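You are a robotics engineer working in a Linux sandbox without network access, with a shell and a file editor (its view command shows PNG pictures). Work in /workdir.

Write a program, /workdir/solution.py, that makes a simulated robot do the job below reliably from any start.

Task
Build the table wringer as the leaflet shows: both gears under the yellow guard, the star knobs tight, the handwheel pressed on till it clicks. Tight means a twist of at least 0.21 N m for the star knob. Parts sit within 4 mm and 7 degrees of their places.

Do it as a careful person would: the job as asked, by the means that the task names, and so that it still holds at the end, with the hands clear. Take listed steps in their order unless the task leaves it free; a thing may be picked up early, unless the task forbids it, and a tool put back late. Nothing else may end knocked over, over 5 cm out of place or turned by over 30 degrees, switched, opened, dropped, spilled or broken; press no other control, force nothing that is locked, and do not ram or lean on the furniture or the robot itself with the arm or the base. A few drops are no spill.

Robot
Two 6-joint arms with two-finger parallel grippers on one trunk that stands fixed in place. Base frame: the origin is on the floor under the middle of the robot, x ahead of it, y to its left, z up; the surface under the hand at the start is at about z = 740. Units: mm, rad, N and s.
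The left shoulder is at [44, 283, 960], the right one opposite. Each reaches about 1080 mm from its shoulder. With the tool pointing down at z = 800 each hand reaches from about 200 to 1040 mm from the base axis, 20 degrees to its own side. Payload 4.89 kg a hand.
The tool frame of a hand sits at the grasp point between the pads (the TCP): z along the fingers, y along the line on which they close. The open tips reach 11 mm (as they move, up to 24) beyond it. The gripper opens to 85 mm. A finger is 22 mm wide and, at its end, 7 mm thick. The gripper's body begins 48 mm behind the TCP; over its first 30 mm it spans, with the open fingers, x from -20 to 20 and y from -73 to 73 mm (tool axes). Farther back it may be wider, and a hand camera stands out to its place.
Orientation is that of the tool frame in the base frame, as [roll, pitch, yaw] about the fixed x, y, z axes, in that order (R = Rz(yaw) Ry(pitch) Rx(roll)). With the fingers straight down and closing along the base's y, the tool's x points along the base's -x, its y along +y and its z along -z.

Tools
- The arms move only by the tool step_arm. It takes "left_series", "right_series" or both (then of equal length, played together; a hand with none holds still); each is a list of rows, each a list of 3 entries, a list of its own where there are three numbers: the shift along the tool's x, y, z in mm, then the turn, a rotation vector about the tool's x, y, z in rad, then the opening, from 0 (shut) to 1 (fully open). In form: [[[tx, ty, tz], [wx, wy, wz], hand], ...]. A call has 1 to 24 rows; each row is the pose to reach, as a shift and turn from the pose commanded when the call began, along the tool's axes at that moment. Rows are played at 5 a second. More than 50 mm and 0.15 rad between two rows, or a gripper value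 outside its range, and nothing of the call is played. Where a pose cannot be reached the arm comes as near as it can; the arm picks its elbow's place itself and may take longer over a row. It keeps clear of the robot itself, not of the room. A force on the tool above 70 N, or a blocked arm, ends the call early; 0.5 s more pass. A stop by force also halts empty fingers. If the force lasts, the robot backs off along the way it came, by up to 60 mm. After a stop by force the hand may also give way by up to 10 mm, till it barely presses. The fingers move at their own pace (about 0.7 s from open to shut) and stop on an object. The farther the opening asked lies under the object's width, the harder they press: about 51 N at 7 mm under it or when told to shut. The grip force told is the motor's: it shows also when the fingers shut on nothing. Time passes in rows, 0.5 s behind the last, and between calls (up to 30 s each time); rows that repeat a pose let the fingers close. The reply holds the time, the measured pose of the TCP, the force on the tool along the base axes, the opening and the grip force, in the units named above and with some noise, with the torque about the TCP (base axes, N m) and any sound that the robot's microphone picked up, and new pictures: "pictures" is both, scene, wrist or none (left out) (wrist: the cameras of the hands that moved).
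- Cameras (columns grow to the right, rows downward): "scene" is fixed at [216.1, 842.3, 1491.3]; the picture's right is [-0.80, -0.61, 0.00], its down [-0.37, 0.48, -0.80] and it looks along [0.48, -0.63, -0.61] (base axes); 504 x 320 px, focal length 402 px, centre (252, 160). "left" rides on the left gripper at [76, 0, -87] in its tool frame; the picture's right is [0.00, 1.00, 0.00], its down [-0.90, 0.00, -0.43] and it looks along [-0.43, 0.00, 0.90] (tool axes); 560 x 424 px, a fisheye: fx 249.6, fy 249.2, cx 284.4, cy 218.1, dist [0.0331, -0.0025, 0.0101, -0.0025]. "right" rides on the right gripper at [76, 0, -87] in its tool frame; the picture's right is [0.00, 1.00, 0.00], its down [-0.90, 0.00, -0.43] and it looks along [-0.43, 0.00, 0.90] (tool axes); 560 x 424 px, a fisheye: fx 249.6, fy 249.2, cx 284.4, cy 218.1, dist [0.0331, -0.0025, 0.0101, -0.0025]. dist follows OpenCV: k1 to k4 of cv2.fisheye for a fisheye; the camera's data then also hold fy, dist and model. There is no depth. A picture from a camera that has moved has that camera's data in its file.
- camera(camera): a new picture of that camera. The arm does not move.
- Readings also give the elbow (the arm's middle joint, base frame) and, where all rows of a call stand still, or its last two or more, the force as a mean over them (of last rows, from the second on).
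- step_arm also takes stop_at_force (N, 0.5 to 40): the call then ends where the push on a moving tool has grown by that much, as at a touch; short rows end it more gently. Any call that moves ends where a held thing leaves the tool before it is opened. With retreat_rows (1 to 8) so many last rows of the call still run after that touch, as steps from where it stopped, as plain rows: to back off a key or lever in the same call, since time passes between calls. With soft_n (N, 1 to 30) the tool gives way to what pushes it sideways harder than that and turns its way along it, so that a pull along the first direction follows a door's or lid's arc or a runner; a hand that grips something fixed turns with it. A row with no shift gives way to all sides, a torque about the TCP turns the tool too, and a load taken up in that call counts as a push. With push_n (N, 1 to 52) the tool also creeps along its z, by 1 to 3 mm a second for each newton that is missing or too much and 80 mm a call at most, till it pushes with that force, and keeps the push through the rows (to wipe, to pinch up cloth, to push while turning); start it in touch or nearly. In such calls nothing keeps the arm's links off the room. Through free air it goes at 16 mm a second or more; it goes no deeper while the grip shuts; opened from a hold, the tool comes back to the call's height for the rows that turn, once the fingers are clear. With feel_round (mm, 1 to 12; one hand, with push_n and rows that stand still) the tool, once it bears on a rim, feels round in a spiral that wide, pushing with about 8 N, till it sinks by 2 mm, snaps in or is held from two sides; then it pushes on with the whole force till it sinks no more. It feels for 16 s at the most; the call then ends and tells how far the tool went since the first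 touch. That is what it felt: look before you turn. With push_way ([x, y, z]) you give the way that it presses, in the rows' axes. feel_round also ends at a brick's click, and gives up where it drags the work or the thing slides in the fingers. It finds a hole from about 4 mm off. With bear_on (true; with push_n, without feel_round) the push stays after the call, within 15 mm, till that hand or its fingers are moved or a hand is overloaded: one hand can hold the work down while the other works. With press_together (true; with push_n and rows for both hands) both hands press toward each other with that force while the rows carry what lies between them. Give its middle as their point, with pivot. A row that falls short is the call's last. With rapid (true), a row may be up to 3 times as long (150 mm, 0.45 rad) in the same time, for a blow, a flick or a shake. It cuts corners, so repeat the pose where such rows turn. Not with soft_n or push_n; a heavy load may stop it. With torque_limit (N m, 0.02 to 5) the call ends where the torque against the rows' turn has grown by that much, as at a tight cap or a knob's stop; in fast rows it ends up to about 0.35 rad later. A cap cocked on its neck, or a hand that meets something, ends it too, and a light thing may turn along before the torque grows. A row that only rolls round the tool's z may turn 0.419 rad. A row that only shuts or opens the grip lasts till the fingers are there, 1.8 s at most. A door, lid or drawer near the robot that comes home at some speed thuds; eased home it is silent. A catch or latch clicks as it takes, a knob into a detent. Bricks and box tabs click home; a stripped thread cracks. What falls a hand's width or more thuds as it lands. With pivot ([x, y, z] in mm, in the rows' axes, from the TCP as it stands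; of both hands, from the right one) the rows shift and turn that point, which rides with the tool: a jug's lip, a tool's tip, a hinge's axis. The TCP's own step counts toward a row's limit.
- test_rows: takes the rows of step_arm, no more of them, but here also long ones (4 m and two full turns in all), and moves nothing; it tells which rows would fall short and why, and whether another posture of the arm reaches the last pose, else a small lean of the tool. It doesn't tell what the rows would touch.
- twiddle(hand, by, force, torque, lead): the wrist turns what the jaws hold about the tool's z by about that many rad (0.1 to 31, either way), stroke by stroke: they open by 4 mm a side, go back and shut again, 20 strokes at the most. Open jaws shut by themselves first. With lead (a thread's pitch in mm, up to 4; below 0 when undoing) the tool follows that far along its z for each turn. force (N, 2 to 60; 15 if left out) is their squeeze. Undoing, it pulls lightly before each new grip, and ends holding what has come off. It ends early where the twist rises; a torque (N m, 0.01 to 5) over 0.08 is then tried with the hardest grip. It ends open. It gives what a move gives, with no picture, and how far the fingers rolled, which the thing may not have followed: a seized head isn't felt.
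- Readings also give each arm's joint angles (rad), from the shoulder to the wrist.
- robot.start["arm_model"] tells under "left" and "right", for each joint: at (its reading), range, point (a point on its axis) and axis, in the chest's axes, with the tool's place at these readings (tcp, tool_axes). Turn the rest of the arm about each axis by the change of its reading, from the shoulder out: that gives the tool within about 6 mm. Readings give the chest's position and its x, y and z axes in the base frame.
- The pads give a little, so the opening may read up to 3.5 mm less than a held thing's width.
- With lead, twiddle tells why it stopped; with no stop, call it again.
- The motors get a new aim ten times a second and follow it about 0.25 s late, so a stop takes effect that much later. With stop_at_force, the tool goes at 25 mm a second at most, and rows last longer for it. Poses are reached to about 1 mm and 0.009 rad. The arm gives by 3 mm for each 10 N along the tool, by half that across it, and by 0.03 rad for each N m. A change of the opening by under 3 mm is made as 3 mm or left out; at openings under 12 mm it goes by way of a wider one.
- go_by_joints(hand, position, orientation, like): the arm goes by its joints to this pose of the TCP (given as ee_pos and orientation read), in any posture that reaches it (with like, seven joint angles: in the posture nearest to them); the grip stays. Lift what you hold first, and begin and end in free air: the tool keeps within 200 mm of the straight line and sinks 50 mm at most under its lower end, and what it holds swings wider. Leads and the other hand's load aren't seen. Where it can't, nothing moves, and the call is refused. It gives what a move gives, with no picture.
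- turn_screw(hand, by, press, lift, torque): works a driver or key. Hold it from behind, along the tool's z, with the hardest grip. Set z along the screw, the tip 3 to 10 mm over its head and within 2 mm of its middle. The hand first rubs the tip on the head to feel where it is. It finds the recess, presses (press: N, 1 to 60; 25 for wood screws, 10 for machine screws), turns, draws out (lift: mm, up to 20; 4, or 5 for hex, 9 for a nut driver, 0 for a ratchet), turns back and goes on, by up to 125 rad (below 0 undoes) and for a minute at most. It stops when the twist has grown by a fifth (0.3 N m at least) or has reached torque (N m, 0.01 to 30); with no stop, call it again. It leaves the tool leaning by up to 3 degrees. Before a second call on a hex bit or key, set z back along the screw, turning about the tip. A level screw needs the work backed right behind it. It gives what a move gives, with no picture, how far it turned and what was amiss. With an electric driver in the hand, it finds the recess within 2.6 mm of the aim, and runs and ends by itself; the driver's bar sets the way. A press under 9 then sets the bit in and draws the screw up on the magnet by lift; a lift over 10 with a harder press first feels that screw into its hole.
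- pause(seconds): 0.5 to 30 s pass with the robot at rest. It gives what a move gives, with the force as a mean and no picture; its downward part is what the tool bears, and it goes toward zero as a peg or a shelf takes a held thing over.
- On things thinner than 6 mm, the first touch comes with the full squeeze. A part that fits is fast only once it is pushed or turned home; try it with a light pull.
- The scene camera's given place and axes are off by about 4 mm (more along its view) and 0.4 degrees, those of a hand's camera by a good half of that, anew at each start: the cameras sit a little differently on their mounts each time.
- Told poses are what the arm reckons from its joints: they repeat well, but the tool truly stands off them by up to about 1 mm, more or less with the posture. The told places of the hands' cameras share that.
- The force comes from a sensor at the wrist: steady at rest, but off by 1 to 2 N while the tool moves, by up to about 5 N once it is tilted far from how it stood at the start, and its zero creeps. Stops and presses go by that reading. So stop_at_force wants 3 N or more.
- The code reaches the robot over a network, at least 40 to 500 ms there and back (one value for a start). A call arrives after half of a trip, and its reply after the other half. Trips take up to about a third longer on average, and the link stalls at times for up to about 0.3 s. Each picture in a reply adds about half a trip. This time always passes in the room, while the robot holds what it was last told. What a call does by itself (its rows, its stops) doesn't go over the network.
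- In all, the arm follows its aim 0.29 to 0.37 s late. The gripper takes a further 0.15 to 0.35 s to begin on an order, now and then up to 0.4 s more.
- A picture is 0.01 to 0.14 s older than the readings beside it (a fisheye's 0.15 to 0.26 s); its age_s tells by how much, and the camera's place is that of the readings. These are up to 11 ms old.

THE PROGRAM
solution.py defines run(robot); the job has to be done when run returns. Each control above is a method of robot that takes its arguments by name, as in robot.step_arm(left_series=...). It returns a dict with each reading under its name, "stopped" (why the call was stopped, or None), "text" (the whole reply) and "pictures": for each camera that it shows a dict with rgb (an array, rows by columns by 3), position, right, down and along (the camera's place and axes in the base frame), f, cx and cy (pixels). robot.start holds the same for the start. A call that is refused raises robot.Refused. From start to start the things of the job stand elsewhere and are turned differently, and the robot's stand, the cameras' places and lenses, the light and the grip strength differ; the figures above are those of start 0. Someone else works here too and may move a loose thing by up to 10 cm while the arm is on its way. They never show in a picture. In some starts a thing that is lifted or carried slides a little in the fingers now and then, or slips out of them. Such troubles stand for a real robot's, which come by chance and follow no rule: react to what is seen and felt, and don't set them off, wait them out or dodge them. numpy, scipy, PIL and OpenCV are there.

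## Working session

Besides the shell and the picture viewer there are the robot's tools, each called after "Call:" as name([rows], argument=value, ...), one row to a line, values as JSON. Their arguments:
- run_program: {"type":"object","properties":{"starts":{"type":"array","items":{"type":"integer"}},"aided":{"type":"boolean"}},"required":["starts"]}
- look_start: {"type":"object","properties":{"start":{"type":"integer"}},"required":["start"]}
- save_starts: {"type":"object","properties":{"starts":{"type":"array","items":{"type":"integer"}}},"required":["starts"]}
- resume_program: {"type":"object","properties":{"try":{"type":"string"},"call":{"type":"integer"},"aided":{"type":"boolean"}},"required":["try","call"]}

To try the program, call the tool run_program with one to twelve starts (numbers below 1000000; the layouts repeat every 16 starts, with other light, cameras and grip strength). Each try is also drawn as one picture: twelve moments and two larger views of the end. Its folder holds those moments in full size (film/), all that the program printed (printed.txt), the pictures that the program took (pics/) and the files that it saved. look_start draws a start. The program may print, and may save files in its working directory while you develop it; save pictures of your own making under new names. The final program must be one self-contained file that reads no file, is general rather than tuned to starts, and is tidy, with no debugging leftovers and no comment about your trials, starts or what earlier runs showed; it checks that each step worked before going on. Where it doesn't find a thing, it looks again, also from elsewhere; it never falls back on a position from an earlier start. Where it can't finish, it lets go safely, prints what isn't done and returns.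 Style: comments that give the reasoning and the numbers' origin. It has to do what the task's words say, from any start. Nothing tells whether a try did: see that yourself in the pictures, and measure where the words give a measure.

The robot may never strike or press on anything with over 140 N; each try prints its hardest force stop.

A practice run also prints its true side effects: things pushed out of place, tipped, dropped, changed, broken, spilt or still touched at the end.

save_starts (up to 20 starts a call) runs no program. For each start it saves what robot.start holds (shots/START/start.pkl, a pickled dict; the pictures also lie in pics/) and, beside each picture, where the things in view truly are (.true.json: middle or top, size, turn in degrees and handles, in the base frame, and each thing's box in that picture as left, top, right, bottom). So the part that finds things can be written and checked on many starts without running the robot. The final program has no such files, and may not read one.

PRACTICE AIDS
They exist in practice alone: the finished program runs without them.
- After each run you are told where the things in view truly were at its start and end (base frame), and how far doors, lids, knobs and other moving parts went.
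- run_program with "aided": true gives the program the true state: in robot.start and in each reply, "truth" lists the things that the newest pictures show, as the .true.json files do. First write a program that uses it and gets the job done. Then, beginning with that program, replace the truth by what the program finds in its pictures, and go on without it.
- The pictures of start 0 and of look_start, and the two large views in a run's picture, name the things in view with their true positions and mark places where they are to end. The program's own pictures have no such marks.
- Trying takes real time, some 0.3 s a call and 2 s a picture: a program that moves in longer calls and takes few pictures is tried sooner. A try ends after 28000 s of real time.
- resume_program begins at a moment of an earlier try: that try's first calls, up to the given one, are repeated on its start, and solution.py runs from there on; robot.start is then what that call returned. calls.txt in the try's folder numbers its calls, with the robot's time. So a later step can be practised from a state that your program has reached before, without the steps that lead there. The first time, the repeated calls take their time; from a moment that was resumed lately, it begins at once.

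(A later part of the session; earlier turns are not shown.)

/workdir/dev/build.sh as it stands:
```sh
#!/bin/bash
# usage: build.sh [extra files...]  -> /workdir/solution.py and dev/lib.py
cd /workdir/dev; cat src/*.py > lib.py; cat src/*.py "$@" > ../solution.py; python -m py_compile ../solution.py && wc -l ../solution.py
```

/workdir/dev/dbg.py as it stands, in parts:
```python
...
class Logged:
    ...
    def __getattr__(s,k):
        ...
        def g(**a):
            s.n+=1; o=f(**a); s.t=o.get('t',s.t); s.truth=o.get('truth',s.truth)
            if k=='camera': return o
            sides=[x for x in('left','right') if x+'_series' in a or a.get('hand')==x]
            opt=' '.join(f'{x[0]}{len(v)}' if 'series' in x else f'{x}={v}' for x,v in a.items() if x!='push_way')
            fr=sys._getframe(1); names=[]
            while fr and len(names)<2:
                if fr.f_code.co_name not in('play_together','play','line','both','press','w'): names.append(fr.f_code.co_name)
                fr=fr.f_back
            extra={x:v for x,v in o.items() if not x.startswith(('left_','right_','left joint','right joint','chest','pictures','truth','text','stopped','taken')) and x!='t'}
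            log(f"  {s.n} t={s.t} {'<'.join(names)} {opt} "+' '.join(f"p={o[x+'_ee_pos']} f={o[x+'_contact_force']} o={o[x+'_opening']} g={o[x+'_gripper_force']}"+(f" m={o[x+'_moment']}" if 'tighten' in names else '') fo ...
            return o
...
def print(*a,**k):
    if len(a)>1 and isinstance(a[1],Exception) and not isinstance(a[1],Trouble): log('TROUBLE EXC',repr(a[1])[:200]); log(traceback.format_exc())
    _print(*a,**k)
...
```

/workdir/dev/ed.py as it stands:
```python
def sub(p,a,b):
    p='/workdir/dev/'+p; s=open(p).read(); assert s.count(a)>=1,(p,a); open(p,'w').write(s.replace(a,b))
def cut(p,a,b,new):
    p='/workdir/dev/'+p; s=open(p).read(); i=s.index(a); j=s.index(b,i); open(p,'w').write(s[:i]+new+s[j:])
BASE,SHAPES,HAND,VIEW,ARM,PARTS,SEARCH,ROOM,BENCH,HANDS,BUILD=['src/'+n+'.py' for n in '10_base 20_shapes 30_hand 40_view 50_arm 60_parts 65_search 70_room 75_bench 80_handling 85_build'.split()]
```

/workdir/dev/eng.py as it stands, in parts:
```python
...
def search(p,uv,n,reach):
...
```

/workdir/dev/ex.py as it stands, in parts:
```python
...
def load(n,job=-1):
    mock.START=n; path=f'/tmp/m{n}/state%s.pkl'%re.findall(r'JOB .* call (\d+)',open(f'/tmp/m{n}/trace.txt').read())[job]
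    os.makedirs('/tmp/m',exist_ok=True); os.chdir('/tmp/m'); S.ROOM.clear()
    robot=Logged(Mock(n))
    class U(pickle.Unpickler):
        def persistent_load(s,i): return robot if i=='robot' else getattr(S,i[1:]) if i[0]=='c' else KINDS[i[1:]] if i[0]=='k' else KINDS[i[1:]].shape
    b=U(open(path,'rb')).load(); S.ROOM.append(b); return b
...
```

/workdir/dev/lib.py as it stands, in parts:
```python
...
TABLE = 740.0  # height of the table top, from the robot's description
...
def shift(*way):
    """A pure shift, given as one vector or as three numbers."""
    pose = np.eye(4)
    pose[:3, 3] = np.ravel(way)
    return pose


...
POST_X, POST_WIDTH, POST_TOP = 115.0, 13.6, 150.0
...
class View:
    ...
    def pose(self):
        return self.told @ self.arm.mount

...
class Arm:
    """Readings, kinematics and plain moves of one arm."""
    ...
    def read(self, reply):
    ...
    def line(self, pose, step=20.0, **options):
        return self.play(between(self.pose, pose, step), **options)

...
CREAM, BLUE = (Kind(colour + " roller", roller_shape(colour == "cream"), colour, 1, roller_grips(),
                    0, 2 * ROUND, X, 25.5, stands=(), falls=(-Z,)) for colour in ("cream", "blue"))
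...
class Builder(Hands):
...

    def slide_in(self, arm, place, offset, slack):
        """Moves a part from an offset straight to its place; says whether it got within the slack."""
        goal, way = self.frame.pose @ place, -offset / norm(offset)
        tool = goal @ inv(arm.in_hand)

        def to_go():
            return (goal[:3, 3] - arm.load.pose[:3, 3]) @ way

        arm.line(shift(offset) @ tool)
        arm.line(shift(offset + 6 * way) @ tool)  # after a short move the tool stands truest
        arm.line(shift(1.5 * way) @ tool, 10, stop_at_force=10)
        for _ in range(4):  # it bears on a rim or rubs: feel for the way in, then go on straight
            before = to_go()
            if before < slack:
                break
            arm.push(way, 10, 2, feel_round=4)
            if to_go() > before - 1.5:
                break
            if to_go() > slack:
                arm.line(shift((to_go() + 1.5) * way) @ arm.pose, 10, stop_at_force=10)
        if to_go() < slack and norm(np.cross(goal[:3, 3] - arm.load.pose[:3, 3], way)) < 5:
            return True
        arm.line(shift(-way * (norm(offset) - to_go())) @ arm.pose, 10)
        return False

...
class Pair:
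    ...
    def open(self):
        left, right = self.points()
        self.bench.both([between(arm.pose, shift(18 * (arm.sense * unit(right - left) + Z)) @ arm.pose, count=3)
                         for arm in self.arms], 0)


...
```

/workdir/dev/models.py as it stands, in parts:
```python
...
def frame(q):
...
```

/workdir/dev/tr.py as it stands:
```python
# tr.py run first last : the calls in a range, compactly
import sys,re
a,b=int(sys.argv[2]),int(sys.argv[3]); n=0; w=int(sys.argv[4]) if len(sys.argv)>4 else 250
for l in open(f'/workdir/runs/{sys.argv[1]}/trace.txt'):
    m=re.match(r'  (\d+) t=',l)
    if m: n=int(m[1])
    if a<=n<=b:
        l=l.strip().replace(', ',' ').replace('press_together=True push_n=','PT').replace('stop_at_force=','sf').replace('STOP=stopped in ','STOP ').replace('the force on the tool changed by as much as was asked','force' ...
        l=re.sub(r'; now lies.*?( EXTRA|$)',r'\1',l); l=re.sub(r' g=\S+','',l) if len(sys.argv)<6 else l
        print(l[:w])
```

```bash
cd /workdir/dev; cat > t.py <<'E'
import glob,re,sys
for r in sorted(glob.glob('/workdir/runs/03[0-9]_*')):
    L=open(r+'/trace.txt').read().splitlines(); on=False; out=[]
    for l in L:
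        if l.startswith('JOB'): on=bool(re.search(sys.argv[1],l))
        if not on: continue
        if 'MOVE' in l: m=re.search(r'(left|right).*leans (\d+ \d+)',l); out.append(f'| {m[1][0]} {m[2]}')
        m=re.search(r'(slide_in|push)<.*(stop_at_force|feel_round).* p=\[(.*?)\] f=\[(.*?)\]',l)
        if m:
            p=[float(x) for x in m[3].split(',')]; f=[float(x) for x in m[4].split(',')]
            out.append(f"{'F' if m[1]=='push' else 's'}({p[0]%100:.1f},{p[1]:.1f},{p[2]:.0f})")
        if 'SLIDE' in l and 'False' in l: out.append('NO')
    print(r[-11:],*out)
E
python t.py 'cream|blue'
```

```text
030_start33 | l 0 22 s(22.4,73.9,902) F(22.0,73.3,884) s(22.6,74.5,876) F(22.1,73.2,830) s(22.1,72.7,828) F(21.6,73.8,816) | l 0 15 s(23.7,73.5,854)
030_start35 | l 15 15 s(59.1,-2.9,818) | r 0 15 s(59.6,-2.8,855)
030_start36 | l 15 15 s(66.2,45.2,904) F(65.8,45.9,883) s(66.4,47.1,874) F(66.1,48.1,864) s(66.1,48.0,864) F(65.5,45.9,853) s(65.5,45.9,853) F(65.9,45.7,853) NO s(66.6,46.9,899) F(66.3,47.1,876) s(65.9,47.2,871) F(65.6,46.1,826) s(66.0,46.5,821) F(64.8,44.5,817) | l 0 15 s(65.6,45.0,853)
030_start37
030_start38 | l 15 7 s(61.9,74.6,905) F(62.4,74.0,884) s(63.1,74.5,874) F(62.5,73.6,830) s(63.0,73.2,826) F(62.2,73.8,818) | l 0 7 s(62.1,72.1,858)
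030_start39 | l 7 23 s(51.8,22.7,821) | l 0 8 s(57.2,20.0,904) F(56.7,19.3,882) s(56.8,18.8,880) F(56.4,19.8,864) s(56.5,20.0,863) F(56.5,20.0,854)
030_start40
030_start41 | l 15 15 s(35.6,-51.6,819) | r 0 7 s(37.1,-53.1,888) F(37.2,-54.1,853)
031_start42
031_start43
032_start34 | l 8 22 s(32.9,51.8,819) | l 0 7 s(35.6,51.9,854)
032_start49 | l 0 22 s(6.2,75.2,896) F(6.1,76.8,871) s(6.1,76.7,867) F(5.5,76.5,854) s(5.5,76.5,854) F(5.3,76.5,854) NO s(6.1,76.2,897) F(7.2,76.1,819) s(7.2,76.1,817) | l 0 15 s(8.1,74.5,854)
032_start53 | l 8 15 s(96.4,99.6,897) F(96.4,100.2,874) s(96.0,100.4,871) F(96.1,99.3,846) s(96.2,99.3,845) F(95.9,97.8,835) s(96.2,98.1,832) F(95.4,98.9,818) | l 0 15 s(96.3,98.8,902) F(96.7,97.0,853)
032_start56
033_start44 | l 0 15 | r 16 23 s(53.5,-0.2,898) F(52.9,-0.4,878) s(52.9,-0.0,878) F(53.2,1.5,828) s(53.3,1.1,824) F(52.7,0.2,818) | r 0 7 | l 0 7 s(57.5,-0.9,855)
033_start45
033_start46 | r 0 7 s(38.8,-23.8,904) F(38.9,-24.1,880) s(39.1,-24.2,880) F(39.0,-27.2,822) s(39.2,-26.5,820) | r 0 7 s(38.6,-25.3,854)
033_start47
034_start46
035_start58 | l 0 7 s(26.6,2.6,892) F(26.3,1.7,835) s(26.4,1.6,831) F(26.2,1.4,818) | l 0 8 s(26.2,0.7,854)
035_start59 | l 15 7 s(73.1,75.4,903) F(73.6,76.1,880) s(74.1,76.0,875) F(73.8,75.7,854) s(73.8,75.7,854) F(73.6,75.7,854) NO s(73.8,76.2,884) F(73.6,76.1,833) s(73.7,75.7,831) F(73.8,74.7,818) | l 0 7 s(73.7,74.0,853)
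035_start60 | l 0 15 s(51.8,2.7,818) | r 0 7 s(54.1,1.9,884) F(53.6,2.6,875) s(53.2,3.0,871) F(53.4,1.8,854)
035_start61 | l 15 7 s(20.0,2.1,905) F(20.1,3.7,878) s(20.5,4.3,870) F(19.7,2.9,855) s(19.7,2.9,855) F(19.9,1.2,854) NO | r 1 22 s(15.7,1.0,897) F(14.0,0.6,818) | r 0 7 s(19.6,-1.4,888) F(19.1,-0.5,856)
035_start62 | r 0 7 s(38.1,-24.2,905) F(38.5,-24.5,883) s(38.6,-24.6,882) F(38.6,-26.4,831) s(38.7,-25.2,823) F(39.1,-26.5,821) | r 0 7 s(38.8,-24.9,855)
035_start63
```

```bash
cd /workdir/dev; cat > x2.py <<'E'

def run(robot):
    a=Arm(robot,'left'); a.asked=28; P=a.pose
    def rep(tag):
        o=robot.camera(camera='left'); T={t['name']:t for t in o['truth']}
        r=T.get('cream roller'); f=T.get('wringer frame')
        print(tag,a.pose[:3,3].round(1),'f',a.force,'m',a.moment,r and (r['centre'],r['tilt'],r['yaw']),f and (f['centre'],f['yaw']))
        return r
    print(rep('start'))
    for d in list(range(24,64,4))+list(range(68,135,8)):
        a.line(shift(-d*Z)@P,5); rep(d)
        if a.force[2]>20: break
E
./build.sh dbg.py x2.py
```

```text
2632 ../solution.py
```

Call:
resume_program(try="035_start61", call=124, aided=true)

```text
start 61: the program ran to its end; ended at 328 s after 39 calls; force stops 0; side effects: tw lower is still touched; picture: runs/036_start61/film.png
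truly, at the start (base frame, mm): wringer frame middle [851.0, -24.0, 827.0], turned -87.0 degrees; drip pan middle [938.0, 333.0, 748.0], turned -14.0 degrees; bronze bearing block middle [829.0, 245.0, 750.0], turned 141.0 degrees; black pressure block middle [784.0, -543.0, 754.0], turned -157.0 degrees; red spring middle [687.0, 231.0, 750.0], turned -79.0 degrees; bronze bearing block middle [1015.0, -16.0, 750.0], turned -122.0 degrees; black pressure block middle [723.0, -444.0, 754.0], turned 1.0 degrees; red spring middle [619.0, 224.0, 750.0], turned -4.0 degrees; cream roller middle [695.0, -7.0, 766.0], turned -1.0 degrees; blue roller middle [632.0, 7.0, 766.0], turned -1.0 degrees; feed board middle [937.0, -295.0, 756.0], turned 3.0 degrees; feed board middle [941.0, -385.0, 756.0], turned 3.0 degrees; yellow gear guard middle [972.0, 160.0, 784.0], turned -6.0 degrees; top bar middle [828.0, 489.0, 746.0], turned -161.0 degrees; star knob middle [769.0, 209.0, 749.0], turned 135.0 degrees; star knob middle [641.0, 531.0, 749.0], turned 71.0 degrees
truly, at the end (base frame, mm): wringer frame middle [822.0, 15.0, 827.0], turned -91.0 degrees; drip pan middle [821.0, 0.0, 762.0], turned -91.0 degrees; bronze bearing block middle [824.0, 115.0, 786.0], turned 89.0 degrees; black pressure block middle [784.0, -543.0, 754.0], turned -157.0 degrees; red spring middle [687.0, 231.0, 750.0], turned -79.0 degrees; bronze bearing block middle [819.0, -116.0, 786.0], turned -91.0 degrees; black pressure block middle [723.0, -444.0, 754.0], turned 1.0 degrees; red spring middle [619.0, 224.0, 750.0], turned -4.0 degrees; cream roller middle [822.0, -1.0, 806.0], turned 0.0 degrees; blue roller middle [631.0, 7.0, 766.0], turned -1.0 degrees; feed board middle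 [937.0, -295.0, 756.0], turned 3.0 degrees; feed board middle [941.0, -385.0, 756.0], turned 3.0 degrees; yellow gear guard middle [972.0, 160.0, 784.0], turned -6.0 degrees; top bar middle [828.0, 489.0, 746.0], turned -161.0 degrees; star knob middle [769.0, 209.0, 749.0], turned 135.0 degrees; star knob middle [641.0, 531.0, 749.0], turned 71.0 degrees
33.0], 'size': [36.0, 36.0, 295.0], 'yaw': -2.0, 'tilt': 90, 'foot_top_z': [909.0, 957.0]}
24 [820.    1.7 924.2] f [-0.5  0.1 -5. ] m [-0.03 -0.06  0.01] ([821.0, -1.0, 910.0], 90, -2.0) ([822.0, 15.0, 827.0], -91.0)
28 [820.1   3.  919.3] f [-0.6  0.1 -5.3] m [-0.01 -0.08  0.01] ([821.0, 0.0, 905.0], 90, -2.0) ([822.0, 15.0, 827.0], -91.0)
32 [820.6   1.8 915.8] f [-0.6  0.2 -4.9] m [-0.04 -0.05  0.02] ([822.0, -1.0, 901.0], 90, -2.0) ([822.0, 15.0, 827.0], -91.0)
36 [819.4   2.5 912.5] f [-0.4 -0.3 -5.1] m [ 0.06 -0.05 -0.02] ([821.0, 0.0, 898.0], 90, -2.0) ([822.0, 15.0, 827.0], -91.0)
40 [820.5   1.7 908.1] f [-2.   0.4 -3.3] m [ 0.11 -0.08  0.14] ([822.0, -1.0, 894.0], 90, -1.0) ([822.0, 15.0, 827.0], -91.0)
44 [819.7   1.7 906.3] f [-0.9 -1.5  2.1] m [ 0.77 -0.1   0.15] ([821.0, -1.0, 892.0], 91, 0.0) ([822.0, 15.0, 827.0], -91.0)
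48 [820.1   1.8 900.4] f [-0.9 -1.7  2.5] m [ 0.78 -0.16  0.1 ] ([821.0, -1.0, 886.0], 94, 7.0) ([822.0, 15.0, 827.0], -91.0)
52 [820.4   2.2 895.7] f [-0.4 -3.8  2.7] m [ 0.78 -0.11 -0.03] ([822.0, -1.0, 881.0], 97, 13.0) ([822.0, 15.0, 827.0], -91.0)
56 [820.4   2.3 893.1] f [-0.4 -1.1  4.1] m [ 0.82 -0.16 -0.28] ([822.0, -1.0, 879.0], 98, 16.0) ([822.0, 15.0, 827.0], -91.0)
60 [820.4   2.7 887.1] f [2.4 0.4 2.9] m [ 0.75 -0.18 -0.53] ([822.0, 0.0, 873.0], 101, 23.0) ([822.0, 15.0, 827.0], -91.0)
68 [820.7   3.4 882.2] f [-0.6  3.3  7.3] m [ 0.72 -0.01 -0.91] ([822.0, 0.0, 868.0], 104, 29.0) ([822.0, 15.0, 827.0], -91.0)
76 [820.3   0.9 866.6] f [ 2.3  1.  -1.1] m [ 0.21  0.01 -0.86] ([821.0, -2.0, 852.0], 104, 31.0) ([822.0, 15.0, 827.0], -91.0)
84 [820.    1.1 864.2] f [ 5.8 -3.3 -1.3] m [ 0.48  0.07 -0.88] ([821.0, -2.0, 850.0], 105, 31.0) ([822.0, 15.0, 827.0], -91.0)
92 [819.9   2.5 856.5] f [ 5.5 -1.2 -0.5] m [ 0.4   0.04 -1.  ] ([821.0, 0.0, 842.0], 105, 32.0) ([822.0, 15.0, 827.0], -91.0)
100 [820.1   2.8 847.8] f [ 0.3  0.1 -1.3] m [ 0.09  0.11 -0.95] ([821.0, 0.0, 834.0], 104, 31.0) ([822.0, 15.0, 827.0], -91.0)
108 [820.1   2.3 841.3] f [2.  1.6 2.8] m [-0.05  0.08 -0.64] ([821.0, -1.0, 827.0], 101, 23.0) ([822.0, 15.0, 827.0], -91.0)
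116 [820.2   1.5 833.6] f [-0.4  0.   4.6] m [-0.26  0.   -0.53] ([821.0, -1.0, 819.0], 97, 13.0) ([822.0, 15.0, 827.0], -91.0)
124 [820.1   1.2 824.6] f [-1.8  0.1  6.9] m [-0.66 -0.11 -0.16] ([821.0, -2.0, 810.0], 93, 5.0) ([822.0, 15.0, 827.0], -91.0)
132 [820.5   1.4 819.2] f [ 0.3 -4.3 11.2] m [-0.78 -0.13 -0.07] ([822.0, -1.0, 806.0], 91, 0.0) ([822.0, 15.0, 827.0], -91.0)
```

```bash
cd /workdir/dev; python t.py 'top bar' | grep '|'; python t.py 'guard|pan' | grep '|'; python t.py 'knob|handwheel' | grep '|' | cut -c1-220
```

```text
030_start33 | l 30 30 s(28.0,83.9,916)
030_start35 | l 20 20 s(63.8,4.8,915)
030_start36 | l 20 20 s(69.3,52.2,915)
030_start38 | l 20 20 s(64.5,79.3,946) F(64.2,81.8,921)
030_start39 | l 20 20 s(58.0,28.5,915)
030_start41 | l 20 20 s(39.5,-44.6,915)
032_start34 | l 10 10 s(37.6,54.2,946) F(38.5,56.1,921)
032_start49 | l 30 30 s(10.2,86.3,915)
033_start46 | l 20 20 s(40.7,-19.5,916)
035_start58 | l 10 10 s(28.2,4.9,915)
035_start59 | l 20 20 s(76.1,81.3,915)
035_start60 | l 20 20 s(54.3,8.4,915)
035_start61 | l 10 10 s(21.5,3.7,914)
035_start62 | l 20 20 s(39.9,-18.3,915)
030_start33 | l 20 20 | l 30 30 s(27.8,42.8,779) | l 20 20 s(26.0,219.9,872) F(26.4,219.5,865)
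030_start35 | l 20 20 | l 20 20 s(62.1,-15.0,782) | l 10 10 s(72.1,138.5,869)
030_start36 | l 10 10 s(68.0,27.4,778) | l 10 10 s(77.3,188.3,872) F(77.1,191.1,864)
030_start37 | l 10 10
030_start38 | l 10 10 s(64.1,75.6,780) | l 20 20 s(64.9,219.5,872)
030_start39 | l 10 10 s(59.1,23.4,778) | l 30 30 | r 20 20 s(55.2,-124.6,864)
030_start40 | l 10 10 | l 20 20 | l 20 20 | l 20 20 | l 20 20 | l 20 20
030_start41 | l 10 10 s(39.3,-49.6,780) | l 20 20 s(44.6,94.5,872) F(44.9,92.6,864)
031_start42 | l 10 10 | l 27 50
031_start43 | l 30 30
032_start34 | l 10 10 s(37.9,47.8,781) | r 30 30 s(32.9,-96.6,864)
032_start49 | l 10 10 s(11.2,79.5,783) | l 10 10 s(96.0,218.9,866)
032_start53 | l 20 20 s(99.9,86.5,782)
033_start44 | l 10 10 | l 9 10 s(59.2,1.1,780)
033_start45 | l 0 0 | l 20 20 | l 72 50 | l 72 50
033_start46 | l 10 10 s(40.7,-19.6,779) | l 30 60 | r 20 20 s(43.8,-169.5,864)
033_start47 | l 10 10 | l 20 20
035_start58 | l 10 10 s(27.5,4.9,779) | l 10 10 | l 20 20 s(28.0,148.7,864)
035_start59 | l 10 10 s(75.7,78.2,780) | l 10 10 | l 20 20 s(87.1,220.9,865)
035_start60 | l 0 0 s(55.8,2.8,781) | l 50 50 s(41.0,151.4,868) F(39.4,153.5,860)
035_start61 | l 0 0 s(22.0,0.6,779) | l 20 20 s(25.0,149.2,872) F(25.3,148.7,864)
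035_start62 | l 10 10 s(40.8,-21.6,781) | l 0 0 | r 10 10 s(42.4,-168.7,864)
030_start33 | l 20 20 s(42.7,183.9,938) | l 20 20 | r 20 20 s(6.3,-49.7,938)
030_start35 | l 10 10 s(88.5,108.5,937) | l 30 30 s(24.4,-120.8,938) | r 0 50 s(15.6,-148.8,836)
030_start36 | l 10 10 s(94.2,155.7,937) | l 20 20 s(36.1,-71.6,939) | r 0 50 s(22.2,-102.3,836)
030_start38 | l 0 0 | l 0 0 s(85.1,185.9,943) F(86.1,187.3,936) | l 20 20 s(33.2,-46.5,945) F(35.7,-44.9,938) | r 0 50 | r 40 50 s(21.2,-75.4,844)
030_start39 | r 30 30 s(32.3,-100.8,944) F(31.2,-104.0,937) | l 10 10 s(79.6,133.2,937) | r 0 50 s(23.8,172.8,836)
030_start41 | l 10 10 s(61.0,59.7,937) | r 10 10 s(12.9,-170.1,937) | r 0 50 s(95.7,-200.4,836)
031_start42 | l 10 10 | l 29 30 | l 10 10 | l 39 40 | r 0 0
031_start43 | l 10 10 | l 21 20 | l 10 10 | l 0 0
032_start34 | l 10 10 s(8.8,-64.2,937) | l 0 0 s(63.2,165.1,936) | r 0 50 s(3.9,202.9,843)
032_start49 | l 10 10 s(17.9,189.3,937) | l 20 20 | r 20 20 s(1.3,-47.6,938) | r 0 50 s(88.6,-78.1,838)
033_start46 | r 10 10 s(21.2,-143.9,944) F(20.4,-143.7,938) | l 10 10 s(57.3,88.6,938) | r 0 50 | l 48 50 | r 48 50 | l 48 50 | r 48 50 | l 48 50
034_start46 | r 0 50 | r 5 28 | l 75 50 s(1.9,136.7,839) F(1.3,122.9,840)
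035_start58 | l 0 0 s(49.8,115.5,936) | l 20 20 s(98.9,-115.7,938) | r 0 50 s(88.2,-147.6,836)
035_start59 | l 10 10 s(3.1,185.0,937) | l 20 20 s(38.4,-41.3,938) | r 0 50 s(24.6,-71.5,836)
035_start60 | l 0 0 s(64.1,118.5,936) | r 20 20 s(43.2,-119.6,938) | r 0 50 s(31.7,-149.2,836)
035_start61 | l 0 0 s(45.2,114.9,936) | r 20 20 s(95.4,-120.8,944) F(95.1,-121.6,936) | r 0 50 s(79.0,-149.3,836)
035_start62 | r 10 10 s(19.9,-143.7,937) | l 10 10 s(57.6,88.6,938) | r 0 50 s(0.9,124.0,837)Traceback (most recent call last):
  File "/workdir/dev/t.py", line 3, in <module>
    L=open(r+'/trace.txt').read().splitlines(); on=False; out=[]
      ~~~~^^^^^^^^^^^^^^^^
FileNotFoundError: [Errno 2] No such file or directory: '/workdir/runs/036_start61/trace.txt'
Traceback (most recent call last):
  File "/workdir/dev/t.py", line 3, in <module>
    L=open(r+'/trace.txt').read().splitlines(); on=False; out=[]
      ~~~~^^^^^^^^^^^^^^^^
FileNotFoundError: [Errno 2] No such file or directory: '/workdir/runs/036_start61/trace.txt'
Traceback (most recent call last):
  File "/workdir/dev/t.py", line 3, in <module>
    L=open(r+'/trace.txt').read().splitlines(); on=False; out=[]
      ~~~~^^^^^^^^^^^^^^^^
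FileNotFoundError: [Errno 2] No such file or directory: '/workdir/runs/036_start61/trace.txt'
```

```bash
cd /workdir/dev; python t.py 'bronze|black|spring' | grep '|' | sed -E 's/\([0-9.]+,[-0-9.]+,/(/g' | cut -c1-260
```

```text
030_start33 | l 10 10 | l 10 10 s(869) | l 30 30 s(870) | r 10 10 | l 20 20 s(887) | r 20 20 s(888) | l 10 10 s(910) F(901) | l 30 30 s(899)
030_start35 | r 50 50 s(821) | r 0 0 s(869) | r 30 30 s(917) F(884) | r 20 20 s(887) | l 10 10 s(900) | r 20 20 s(920) F(898)
030_start36 | l 10 10 s(871) | l 20 20 s(869) | r 40 40 s(885) | r 20 20 s(888) | l 10 10 s(908) F(898) | r 20 20 s(908) F(899)
030_start37 | l 10 10 s(918) F(862) | r 20 20 s(919) F(869)
030_start38 | l 10 10 s(918) F(862) | l 20 20 s(920) F(870) | r 40 40 s(884) | r 10 10 s(917) F(883) | l 10 10 s(909) F(899) | l 20 20 s(919) F(910) s(910) F(901)
030_start39 | l 50 50 s(822) | l 10 10 s(869) | r 10 10 s(916) F(883) | l 10 10 s(889) | r 0 0 | l 20 20 s(920) F(910) s(910) F(899) | l 20 20 s(920) F(912) s(910) F(910) NO s(927) F(927) NO s(927) F(926) NO | l 10 10 s(909) F(900)
030_start40 | l 10 10 s(868) | l 10 10 | r 20 20 s(872)
030_start41 | l 50 50 s(821) | l 20 20 | r 50 50 s(820) | r 20 20 s(889) | r 10 10 s(916) F(883) | l 10 10 s(900) | r 30 30 s(899)
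031_start42 | l 10 10 | l 30 60 | l 20 20 | r 20 20 | l 10 10 | l 18 20 | l 10 10 | l 20 20 | r 0 0 | l 10 10
031_start43 | l 10 10 | l 5 0 | l 45 45 | l 50 40 | l 20 20 | r 0 0 | r 60 30 | l 10 10 | l 20 20 | l 10 10 | l 26 60 | l 50 40 | l 50 40 | l 20 20 | r 0 0 | r 18 40 | l 10 10 | l 20 20 | r 21 20
032_start34 | l 30 30 s(869) | l 0 0 | l 10 10 s(870) | r 10 10 s(888) | r 30 30 s(888) | r 0 0 | r 10 10 s(909) F(898) | l 32 60 | l 10 10 s(909) F(900)
032_start49 | l 50 50 s(820) | l 50 50 s(823) | r 50 50 s(903) F(894) s(882) | r 20 20 s(888) | l 10 10 s(914) F(905) s(904) F(903) NO s(905) | l 30 30 s(899)
032_start53 | l 50 50 s(916) F(836) s(820) | l 20 20 s(869) | l 20 20 s(920) F(887) | r 20 20 | r 20 20 s(889) | l 10 10 s(898) | l 20 20 s(906) F(899) s(899) F(898) NO s(910) F(905) s(905) F(904) NO s(907) F(906) NO | l 20 20
032_start56 | l 10 10 | l 10 10 s(869) | l 33 60 | l 50 40Traceback (most recent call last):
  File "/workdir/dev/t.py", line 7, in <module>
    if 'MOVE' in l: m=re.search(r'(left|right).*leans (\d+ \d+)',l); out.append(f'| {m[1][0]} {m[2]}')
                                                                                     ~^^^
TypeError: 'NoneType' object is not subscriptable
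```

```bash
cd /workdir/dev; cat > st.py <<'E'
import glob,re,sys,os
for r in sorted(glob.glob('/workdir/runs/'+sys.argv[2]+'_*')):
    if not os.path.exists(r+'/trace.txt'): continue
    L=open(r+'/trace.txt').read().splitlines(); on=False; out=[]
    for l in L:
        if l.startswith('JOB'): on=bool(re.search(sys.argv[1],l))
        if not on: continue
        m=re.search(r'MOVE.*(left|right).*leans (\d+ \d+)',l)
        if m: out.append(f'| {m[1][0]} {m[2]}')
        m=re.search(r'(slide_in|push|thread_roller)<.*(stop_at_force|feel_round).* p=\[(.*?)\] f=\[(.*?)\]',l)
        if m:
            p=[float(x) for x in m[3].split(',')]; f=[float(x) for x in m[4].split(',')]
            out.append(f"{'F' if m[1]=='push' else 's'}{p[2]:.0f}")
        elif 'thread_roller<' in l: out.append('t')
        if 'SLIDE' in l and 'False' in l: out.append('NO')
        if l.startswith(' TRUTH') and 'roller' not in l:
            v=[float(x) for x in re.search(r'\[(.*)\]',l)[1].split()]; out.append(f"<{sum(x*x for x in v)**.5:.1f},{l.split()[-1]}>")
    if out: print(r[-11:],*out)
E
python st.py 'black|spring' '03[3-9]'; python st.py 'bronze' '03[3-9]'; grep -h -A12 "JOB 9" ../runs/035_start6[02]/trace.txt | grep -v "^  " ; python tr.py 035_start60 186 217 170 | grep -v travel
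```

```text
033_start44 | l 10 10 | r 20 20 s888 <2.0,4> | r 30 30
033_start46 | r 10 10 | r 10 10 s888 <1.3,1> | r 20 20 s917 F886 <2.8,5> | r 0 0 | r 20 20 s900 <1.0,1> | r 33 60 | l 10 10 s900 <1.6,6>
035_start58 | r 20 20 s917 F884 <1.3,1> | r 30 30 s888 <0.8,1> | l 10 10 | l 10 10 s898 <0.9,1> | l 20 20 s899 <1.4,1>
035_start59 | l 10 10 s887 <0.3,1> | r 10 10 s887 <0.5,2> | l 10 10 s899 <0.3,0> | l 20 20 s900 <1.0,2>
035_start60 | l 10 10 s886 <0.8,1> | r 10 10 s888 <0.6,1> | l 10 10 s899 <0.4,1> | r 20 20 s900 <0.5,1>
035_start61 | r 20 20 s888 <0.5,1> | r 10 10 s888 <1.7,0> | l 10 10 | l 10 10 s898 <0.7,1> | r 0 0 s898 <1.6,1>
035_start62 | r 10 10 s887 <0.5,0> | r 20 20 s887 <0.9,0> | r 0 0 s898 <1.0,0> | l 10 10 s907 <1.1,0>
033_start44 | l 10 10 | l 15 15 | l 40 50 s822 <1.5,0> | l 20 20 | l 2 30 | l 50 40 | l 50 50 s819 <1.4,0>
033_start45 | l 10 10 s869 <0.9,0> | r 40 40 | r 10 10 s869 <1.3,0>
033_start46 | l 30 30 s870 <0.2,0> | l 10 10 | l 20 20 | l 0 0 | l 40 50 | l 10 10 s870 <0.7,0>
033_start47 | l 20 20 | l 42 42 | l 10 10 s869 <0.7,0> | l 45 45 | l 50 40 | r 20 20 s870 <0.5,0>
035_start58 | l 10 10 s870 <1.0,0> | l 50 50 s821 <1.5,0>
035_start59 | l 50 50 s820 <0.3,0> | l 50 50 s820 <1.3,0>
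035_start60 | l 10 10 s870 <0.8,0> | l 30 30 s871 <1.9,0>
035_start61 | l 10 10 s918 F861 <1.0,0> | r 40 40 | r 10 10 s868 <0.6,0>
035_start62 | l 30 30 s869 <0.6,0> | l 10 10 | l 10 10 | l 50 50 s821 <1.3,0>
035_start63 | l 20 20 s869 <1.3,0> | l 42 42
JOB 9 spring call 186 t 365.5 cpu 48
 MOVE spring left cost 1.6 from [761.4, 244.5, 740.0, 0.0, -0.0, 3.8] to [843.9, 117.3, 868.9, -0.0, 0.0, 5.7] leans 10 10 skew 0
 FIT grasp spring [189] 0.90 d=[-0.3, 0.5, 0.0, 0.0, -0.0, -0.0]
 FIT sight_load spring [195] 0.47 d=[0.4, -0.1, 0.1, -0.0, -0.0, -0.0]
 FIT measure frame [195] 0.60 d=[0.5, 0.6, -0.1, -0.0, -0.0, 0.3]
--
JOB 9 spring call 225 t 516.9 cpu 68
 MOVE spring right cost 1.7 from [662.1, 227.1, 740.0, 0.0, 0.0, 32.4] to [841.3, -139.7, 869.0, 0.0, 0.0, 0.4] leans 0 0 skew 0
 FIT grasp spring [228] 0.86 d=[0.2, 0.3, 0.0, -0.0, -0.0, 0.2]
 FIT sight_load spring [234] 0.67 d=[0.4, 0.2, -0.4, 0.0, -0.6, 0.0]
 FIT measure frame [234] 0.64 d=[0.4, -0.2, 0.1, 0.0, 0.0, -0.0]
MOVE spring left cost 1.6 from [761.4 244.5 740.0 0.0 -0.0 3.8] to [843.9 117.3 868.9 -0.0 0.0 5.7] leans 10 10 skew 0
FIT grasp spring [189] 0.90 d=[-0.3 0.5 0.0 0.0 -0.0 -0.0]
190 t=377.4 grasp<grasp l2 p=[752.9 244.4 795.0] f=[-0.2 0.4 0.1] o=28.1
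191 t=379.2 grasp<grasp l2 sf10 p=[758.0 244.3 770.2] f=[-0.2 0.2 -0.1] o=28.1
192 t=380.7 grip<grasp l1 p=[758.5 244.8 770.1] f=[0.1 -0.1 0.4] o=18.2
193 t=382.0 take<fetch l3 p=[758.3 244.9 809.4] f=[-0.2 0.0 -0.7] o=18.2
FIT sight_load spring [195] 0.47 d=[0.4 -0.1 0.1 -0.0 -0.0 -0.0]
FIT measure frame [195] 0.60 d=[0.5 0.6 -0.1 -0.0 -0.0 0.3]
196 t=385.9 slide_in<enter l1 p=[841.8 117.1 953.3] f=[0.0 0.1 -0.3] o=18.2
197 t=386.8 slide_in<enter l1 p=[840.4 116.3 948.0] f=[-0.1 0.1 0.0] o=18.2
198 t=389.5 slide_in<enter l6 sf10 p=[840.0 116.8 898.6] f=[-0.6 0.5 2.5] o=18.2
SLIDE spring True [-0.7 0.4 -0.3 -0.0 -0.1 -0.0]
199 t=390.9 grip<let_go l1 p=[840.3 116.9 897.6] f=[0.0 0.6 -0.5] o=30.7
200 t=392.4 let_go<insert l4 p=[829.1 115.5 962.0] f=[0.0 0.8 -0.6] o=30.7
SITS spring True
TRUTH red spring [-0.21  0.28  0.28] tilt 1
JOB 10 spring call 201 t 392.4 cpu 53
MOVE spring right cost 2.0 from [769.1 199.1 740.0 0.0 -0.0 -0.2] to [867.9 -112.0 868.9 -0.0 0.0 -24.0] leans 20 20 skew 0
FIT grasp spring [205] 0.77 d=[-0.4 0.8 0.0 0.0 -0.0 0.1]
206 t=405.2 grasp<grasp r3 p=[755.5 192.7 794.0] f=[0.3 -0.3 0.7] o=28.1
207 t=406.9 grasp<grasp r2 sf10 p=[762.6 196.8 771.6] f=[0.6 -0.1 0.5] o=28.1
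208 t=408.3 grip<grasp r1 p=[762.6 196.8 771.6] f=[0.2 0.2 0.6] o=17.2
209 t=409.4 take<fetch r2 p=[762.6 196.5 811.3] f=[0.5 -0.4 -0.5] o=17.2
FIT sight_load spring [211] 0.68 d=[0.6 0.4 0.5 0.1 -0.2 0.0]
FIT measure frame [211] 0.71 d=[-0.8 -0.6 0.0 0.0 0.0 -0.4]
212 t=415.7 slide_in<enter r1 p=[858.5 -112.0 956.0] f=[0.4 -1.1 0.1] o=17.2
213 t=416.6 slide_in<enter r1 p=[859.3 -112.6 949.1] f=[1.1 -0.6 0.1] o=17.2
214 t=419.4 slide_in<enter r6 sf10 p=[858.9 -111.8 900.2] f=[1.2 -1.0 3.3] o=17.2
SLIDE spring True [-0.1 0.3 0.1 0.2 -0.0 0.1]
215 t=420.7 grip<let_go r1 p=[858.6 -111.6 898.4] f=[0.8 -0.8 0.1] o=29.0
216 t=422.2 let_go<insert r4 p=[837.0 -113.9 959.3] f=[1.0 -0.6 -0.1] o=29.0
SITS spring True
TRUTH red spring [-0.33 -0.27  0.15] tilt 1
JOB 11 guard call 217 t 422.2 cpu 56
```

```bash
cd /workdir/runs; for r in 0[12]* 03*; do [ -f $r/trace.txt ] && grep -B3 -H "TROUBLE.*\(slipped\|fell\)" $r/trace.txt | grep -E "left the tool|TROUBLE" | sed -E 's/.trace.txt.//; s/ f=.*STOP=stopped in//; s/; .*//; s/t=[0-9.]+ //' | cut -c1-170; done; grep -h "LOAD moved" 03*/trace.txt | head -30
```

```text
025_start13TROUBLE the feed board fell from between the hands
025_start2TROUBLE the feed board fell from between the hands
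028_start0  221 slide_in<enter l4 stop_at_force=10 p=[837.7, 26.8, 934.7] row 3 (left hand): the held thing left the tool
028_start0TROUBLE the top bar slipped out of the hand
028_start2  147 take<take l3 p=[652.4, -10.4, 820.2] row 3 (left hand): the held thing left the tool
028_start2TROUBLE the blue roller slipped out of the hand
028_start2  214 travel<bring_over r14 p=[750.8, 72.1, 895.3] row 7 (right hand): the held thing left the tool
028_start2TROUBLE the spring slipped out of the hand
028_start2TROUBLE the feed board fell from between the hands
030_start37  161 travel<bring_over l20 p=[941.5, 359.2, 954.6] row 9 (left hand): the held thing left the tool
030_start37TROUBLE the drip pan slipped out of the hand
030_start38TROUBLE the handwheel slipped out of the hand
030_start39  182 travel<bring_over r15 p=[773.6, 55.1, 896.1] row 7 (right hand): the held thing left the tool
030_start39TROUBLE the spring slipped out of the hand
031_start42  51 take<take l2 p=[753.5, 512.8, 809.0] row 2 (left hand): the held thing left the tool
031_start42TROUBLE the bronze block slipped out of the hand
031_start43  276 travel<drop l9 p=[847.8, 430.7, 884.5] row 9 (left hand): the held thing left the tool
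031_start43TROUBLE the star knob slipped out of the hand
031_start43  534 travel<drop l7 p=[779.6, 464.0, 849.6] row 7 (left hand): the held thing left the tool
031_start43TROUBLE the bronze block slipped out of the hand
031_start43  706 travel<set_down r13 p=[799.8, -137.5, 840.9] row 12 (right hand): the held thing left the tool
031_start43TROUBLE the black block slipped out of the hand
031_start43  822 set_down<recover l3 p=[825.1, -126.8, 816.3] row 3 (left hand): the held thing left the tool
031_start43TROUBLE the spring slipped out of the hand
032_start34  211 travel<bring_over r15 p=[705.7, 132.1, 853.9] row 4 (right hand): the held thing left the tool
032_start34TROUBLE the spring slipped out of the hand
035_start62  79 take<fetch l3 p=[805.9, 168.9, 808.7] row 3 (left hand): the held thing left the tool
035_start62TROUBLE the bronze block slipped out of the hand
035_start63  63 take<shuffle l2 p=[985.7, 19.0, 806.5] row 2 (left hand): the held thing left the tool
035_start63TROUBLE the bronze block slipped out of the hand
 LOAD moved [-2.9, 0.0, 2.5, -0.0, -30.5, -0.0]
 LOAD moved [2.2, 8.5, -5.6, 25.3, -6.8, -0.0]
 LOAD moved [5.5, 0.1, -0.3, 0.0, -17.6, 0.0]
 LOAD moved [-2.2, -0.0, 0.9, -0.0, -6.8, 0.0]
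 LOAD moved [-8.9, -5.1, 8.0, -15.2, 26.3, -0.0]
 LOAD moved [-0.0, 10.0, 8.0, 29.8, -0.0, -0.0]
 LOAD moved [4.2, 1.3, -1.0, 3.3, -12.4, 0.0]
 LOAD moved [1.3, -0.3, -0.4, -0.0, -3.6, -0.0]
 LOAD moved [-1.8, -3.6, -0.1, -12.0, 6.9, 0.0]
 LOAD moved [-1.9, 0.1, -6.9, 0.0, 3.7, -0.1]
 LOAD moved [0.0, 4.8, -5.1, 1.4, 0.0, -0.0]
 LOAD moved [2.2, 0.4, -6.5, 0.0, -1.1, -0.4]
 LOAD moved [0.4, -0.1, 2.3, -0.0, 6.7, 0.2]
 LOAD moved [-0.3, 2.3, -0.3, 4.4, 0.0, -0.0]
 LOAD moved [3.9, -2.3, -2.8, -6.6, -11.5, -0.0]
 LOAD moved [1.1, 0.4, -0.5, 1.6, -5.8, 0.0]
 LOAD moved [0.6, -0.0, -4.9, 0.0, -3.3, -0.0]
 LOAD moved [-2.2, 8.2, 6.8, 27.6, 7.4, -0.0]
 LOAD moved [2.6, -0.7, 0.8, -2.0, -7.3, -0.0]
 LOAD moved [-8.8, 5.1, 7.2, 15.2, 26.3, -0.0]
 LOAD moved [6.0, -3.5, 7.1, -14.4, -24.9, -0.0]
 LOAD moved [1.3, -0.0, 3.7, 0.2, 29.7, 0.0]
 LOAD moved [-4.6, 0.0, -1.2, 0.0, 3.1, -0.0]
 LOAD moved [-0.4, -0.0, 0.3, 0.0, 2.6, 0.1]
 LOAD moved [0.3, -0.6, -6.1, -0.1, 0.1, -0.1]
 LOAD moved [-0.2, -0.3, -3.9, -0.1, -0.4, -0.2]
 LOAD moved [1.1, -0.0, -4.3, -0.0, -1.2, -0.1]
 LOAD moved [-0.0, -0.1, -9.0, -1.0, -1.7, -0.0]
```

```bash
cd /workdir/dev; cat > e.py <<'E'
from ed import *
sub(BUILD,'''    def slide_in(self, arm, place, offset, slack):''','''    def thread_roller(self, arm, height):
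        """Gets a roller's collars between the posts; gives the shift along its axis that this took.

        They have less play than the arm has error.  One that lands on a post would tip the roller
        in the fingers, at 0.8 N m; so it goes only 5 mm too far, and the torque tells which end bears.
        """
        along, across = self.frame.pose[:3, :2].T
        tool, aside = shift((TABLE + POST_TOP - arm.load.pose[2, 3]) * Z) @ arm.pose, 0 * X
        for _ in range(8):
            arm.line(shift(aside + 9 * Z) @ tool)
            zero = arm.moment
            arm.line(shift(aside) @ tool, 5)
            torque = (arm.moment - zero) @ across
            if abs(torque) < 0.3:
                break
            aside = aside + 0.7 * np.sign(torque) * along
        return shift(aside)

    def slide_in(self, arm, place, offset, slack):''')
sub(BUILD,'def thread_roller(self, arm, height):','def thread_roller(self, arm, tool):')
sub(BUILD,'''        """Gets a roller's collars between the posts; gives the shift along its axis that this took.
''','''        """Gets a roller's collars between the posts; gives the tool's pose at the seat, corrected.
''')
sub(BUILD,'''        tool, aside = shift((TABLE + POST_TOP - arm.load.pose[2, 3]) * Z) @ arm.pose, 0 * X
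        for _ in range(8):
            arm.line(shift(aside + 9 * Z) @ tool)
            zero = arm.moment
            arm.line(shift(aside) @ tool, 5)
''','''        rise = TABLE + POST_TOP - (tool @ arm.in_hand)[2, 3]
        for _ in range(8):
            arm.line(shift((rise + 9) * Z) @ tool)
            zero = arm.moment
            arm.line(shift(rise * Z) @ tool, 5)
''')
sub(BUILD,'''            aside = aside + 0.7 * np.sign(torque) * along
        return shift(aside)
''','''            tool = shift(0.7 * np.sign(torque) * along) @ tool
        return tool
''')
sub(BUILD,'''        arm.line(shift(1.5 * way) @ tool, 10, stop_at_force=10)
''','''        if arm.load.kind in (CREAM, BLUE):
            tool = self.thread_roller(arm, tool)
        arm.line(shift(1.5 * way) @ tool, 10, stop_at_force=10)
''')
sub('dbg.py',"if 'tighten' in names else","if {'tighten','thread_roller','slide_in'}&set(names) else")
E
python e.py; cat > x1.py <<'E'
RESUME=('035_start61',114); LAST=7
E
./build.sh dbg.py x1.py
```

```text
2641 ../solution.py
```

Call:
resume_program(try="035_start61", call=114, aided=true)

```text
start 61: the program ran to its end; ended at 342 s after 34 calls; force stops 0; side effects: none; picture: runs/037_start61/film.png
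truly, at the start (base frame, mm): wringer frame middle [851.0, -24.0, 827.0], turned -87.0 degrees; drip pan middle [938.0, 333.0, 748.0], turned -14.0 degrees; bronze bearing block middle [829.0, 245.0, 750.0], turned 141.0 degrees; black pressure block middle [784.0, -543.0, 754.0], turned -157.0 degrees; red spring middle [687.0, 231.0, 750.0], turned -79.0 degrees; bronze bearing block middle [1015.0, -16.0, 750.0], turned -122.0 degrees; black pressure block middle [723.0, -444.0, 754.0], turned 1.0 degrees; red spring middle [619.0, 224.0, 750.0], turned -4.0 degrees; cream roller middle [695.0, -7.0, 766.0], turned -1.0 degrees; blue roller middle [632.0, 7.0, 766.0], turned -1.0 degrees; feed board middle [937.0, -295.0, 756.0], turned 3.0 degrees; feed board middle [941.0, -385.0, 756.0], turned 3.0 degrees; yellow gear guard middle [972.0, 160.0, 784.0], turned -6.0 degrees; top bar middle [828.0, 489.0, 746.0], turned -161.0 degrees; star knob middle [769.0, 209.0, 749.0], turned 135.0 degrees; star knob middle [641.0, 531.0, 749.0], turned 71.0 degrees
truly, at the end (base frame, mm): wringer frame middle [822.0, 15.0, 827.0], turned -91.0 degrees; drip pan middle [821.0, 0.0, 762.0], turned -91.0 degrees; bronze bearing block middle [824.0, 115.0, 786.0], turned 89.0 degrees; black pressure block middle [784.0, -543.0, 754.0], turned -157.0 degrees; red spring middle [687.0, 231.0, 750.0], turned -79.0 degrees; bronze bearing block middle [819.0, -115.0, 786.0], turned -92.0 degrees; black pressure block middle [723.0, -444.0, 754.0], turned 1.0 degrees; red spring middle [619.0, 224.0, 750.0], turned -4.0 degrees; cream roller middle [821.0, -1.0, 806.0], turned 0.0 degrees; blue roller middle [822.0, 10.0, 842.0], turned 6.0 degrees; feed board middle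 [937.0, -295.0, 756.0], turned 3.0 degrees; feed board middle [941.0, -385.0, 756.0], turned 3.0 degrees; yellow gear guard middle [972.0, 160.0, 784.0], turned -6.0 degrees; top bar middle [828.0, 489.0, 746.0], turned -161.0 degrees; star knob middle [769.0, 209.0, 749.0], turned 135.0 degrees; star knob middle [641.0, 531.0, 749.0], turned 71.0 degrees
jobs done 7 of 19
```

```bash
cd /workdir/dev; python tr.py 037_start61 120 170 170 | grep -E "thread|slide|push|SLIDE|TRUTH|sight|measure"
```

```text
FIT sight_load cream roller [122] 0.86 d=[0.5 -0.3 0.3 -0.0 -0.1 -0.4]
FIT measure frame [122] 0.70 d=[0.1 -0.6 -0.0 -0.0 -0.0 -0.2]
123 t=288.5 slide_in<enter l1 p=[820.4 1.2 954.2] f=[-0.6 0.0 -5.1] o=35.7 m=[-0.01 -0.07 0.0]
124 t=289.7 slide_in<enter l1 p=[819.1 1.0 948.5] f=[-0.4 -0.1 -4.4] o=35.7 m=[-0.02 -0.03 -0.02]
125 t=291.1 thread_roller<slide_in l2 p=[819.8 0.9 912.8] f=[-1.0 0.3 -4.8] o=35.7 m=[-0.04 -0.12 0.0]
126 t=292.4 thread_roller<slide_in l2 p=[819.7 1.1 905.1] f=[-0.9 -2.0 -4.3] o=35.7 m=[0.02 -0.13 -0.07]
127 t=296.9 slide_in<enter l9 sf10 p=[820.4 1.1 819.5] f=[-1.3 -3.4 -0.7] o=35.7 m=[0.45 -0.23 0.02]
SLIDE cream roller True [0.0 0.6 0.0 0.1 0.3 -0.3]
TRUTH cream roller [-1.08  0.58  1.03] tilt 91
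FIT sight_load blue roller [139] 0.91 d=[-0.8 0.0 0.5 0.0 -0.4 -0.2]
FIT measure frame [139] 0.69 d=[0.1 -0.7 -0.0 -0.0 -0.0 -0.1]
140 t=325.4 slide_in<enter r1 p=[819.1 -0.5 955.5] f=[0.1 1.9 -5.8] o=35.7 m=[-0.27 0.0 -0.02]
141 t=326.6 slide_in<enter r1 p=[818.0 0.2 948.3] f=[-0.6 0.4 -5.4] o=35.7 m=[-0.04 -0.09 0.02]
142 t=328.9 thread_roller<slide_in r2 p=[819.7 -0.6 913.7] f=[-0.5 0.9 -4.7] o=35.7 m=[-0.16 -0.06 0.01]
143 t=330.2 thread_roller<slide_in r2 p=[818.6 0.2 904.4] f=[-0.1 0.5 -5.1] o=35.7 m=[-0.09 -0.03 0.01]
144 t=333.2 slide_in<enter r6 sf10 p=[818.9 0.1 855.5] f=[-0.1 2.1 -1.5] o=35.7 m=[-0.12 0.01 0.0]
SLIDE blue roller True [-0.3 0.0 0.5 -0.1 0.3 -0.0]
TRUTH blue roller [1.8  1.   1.04] tilt 91
```

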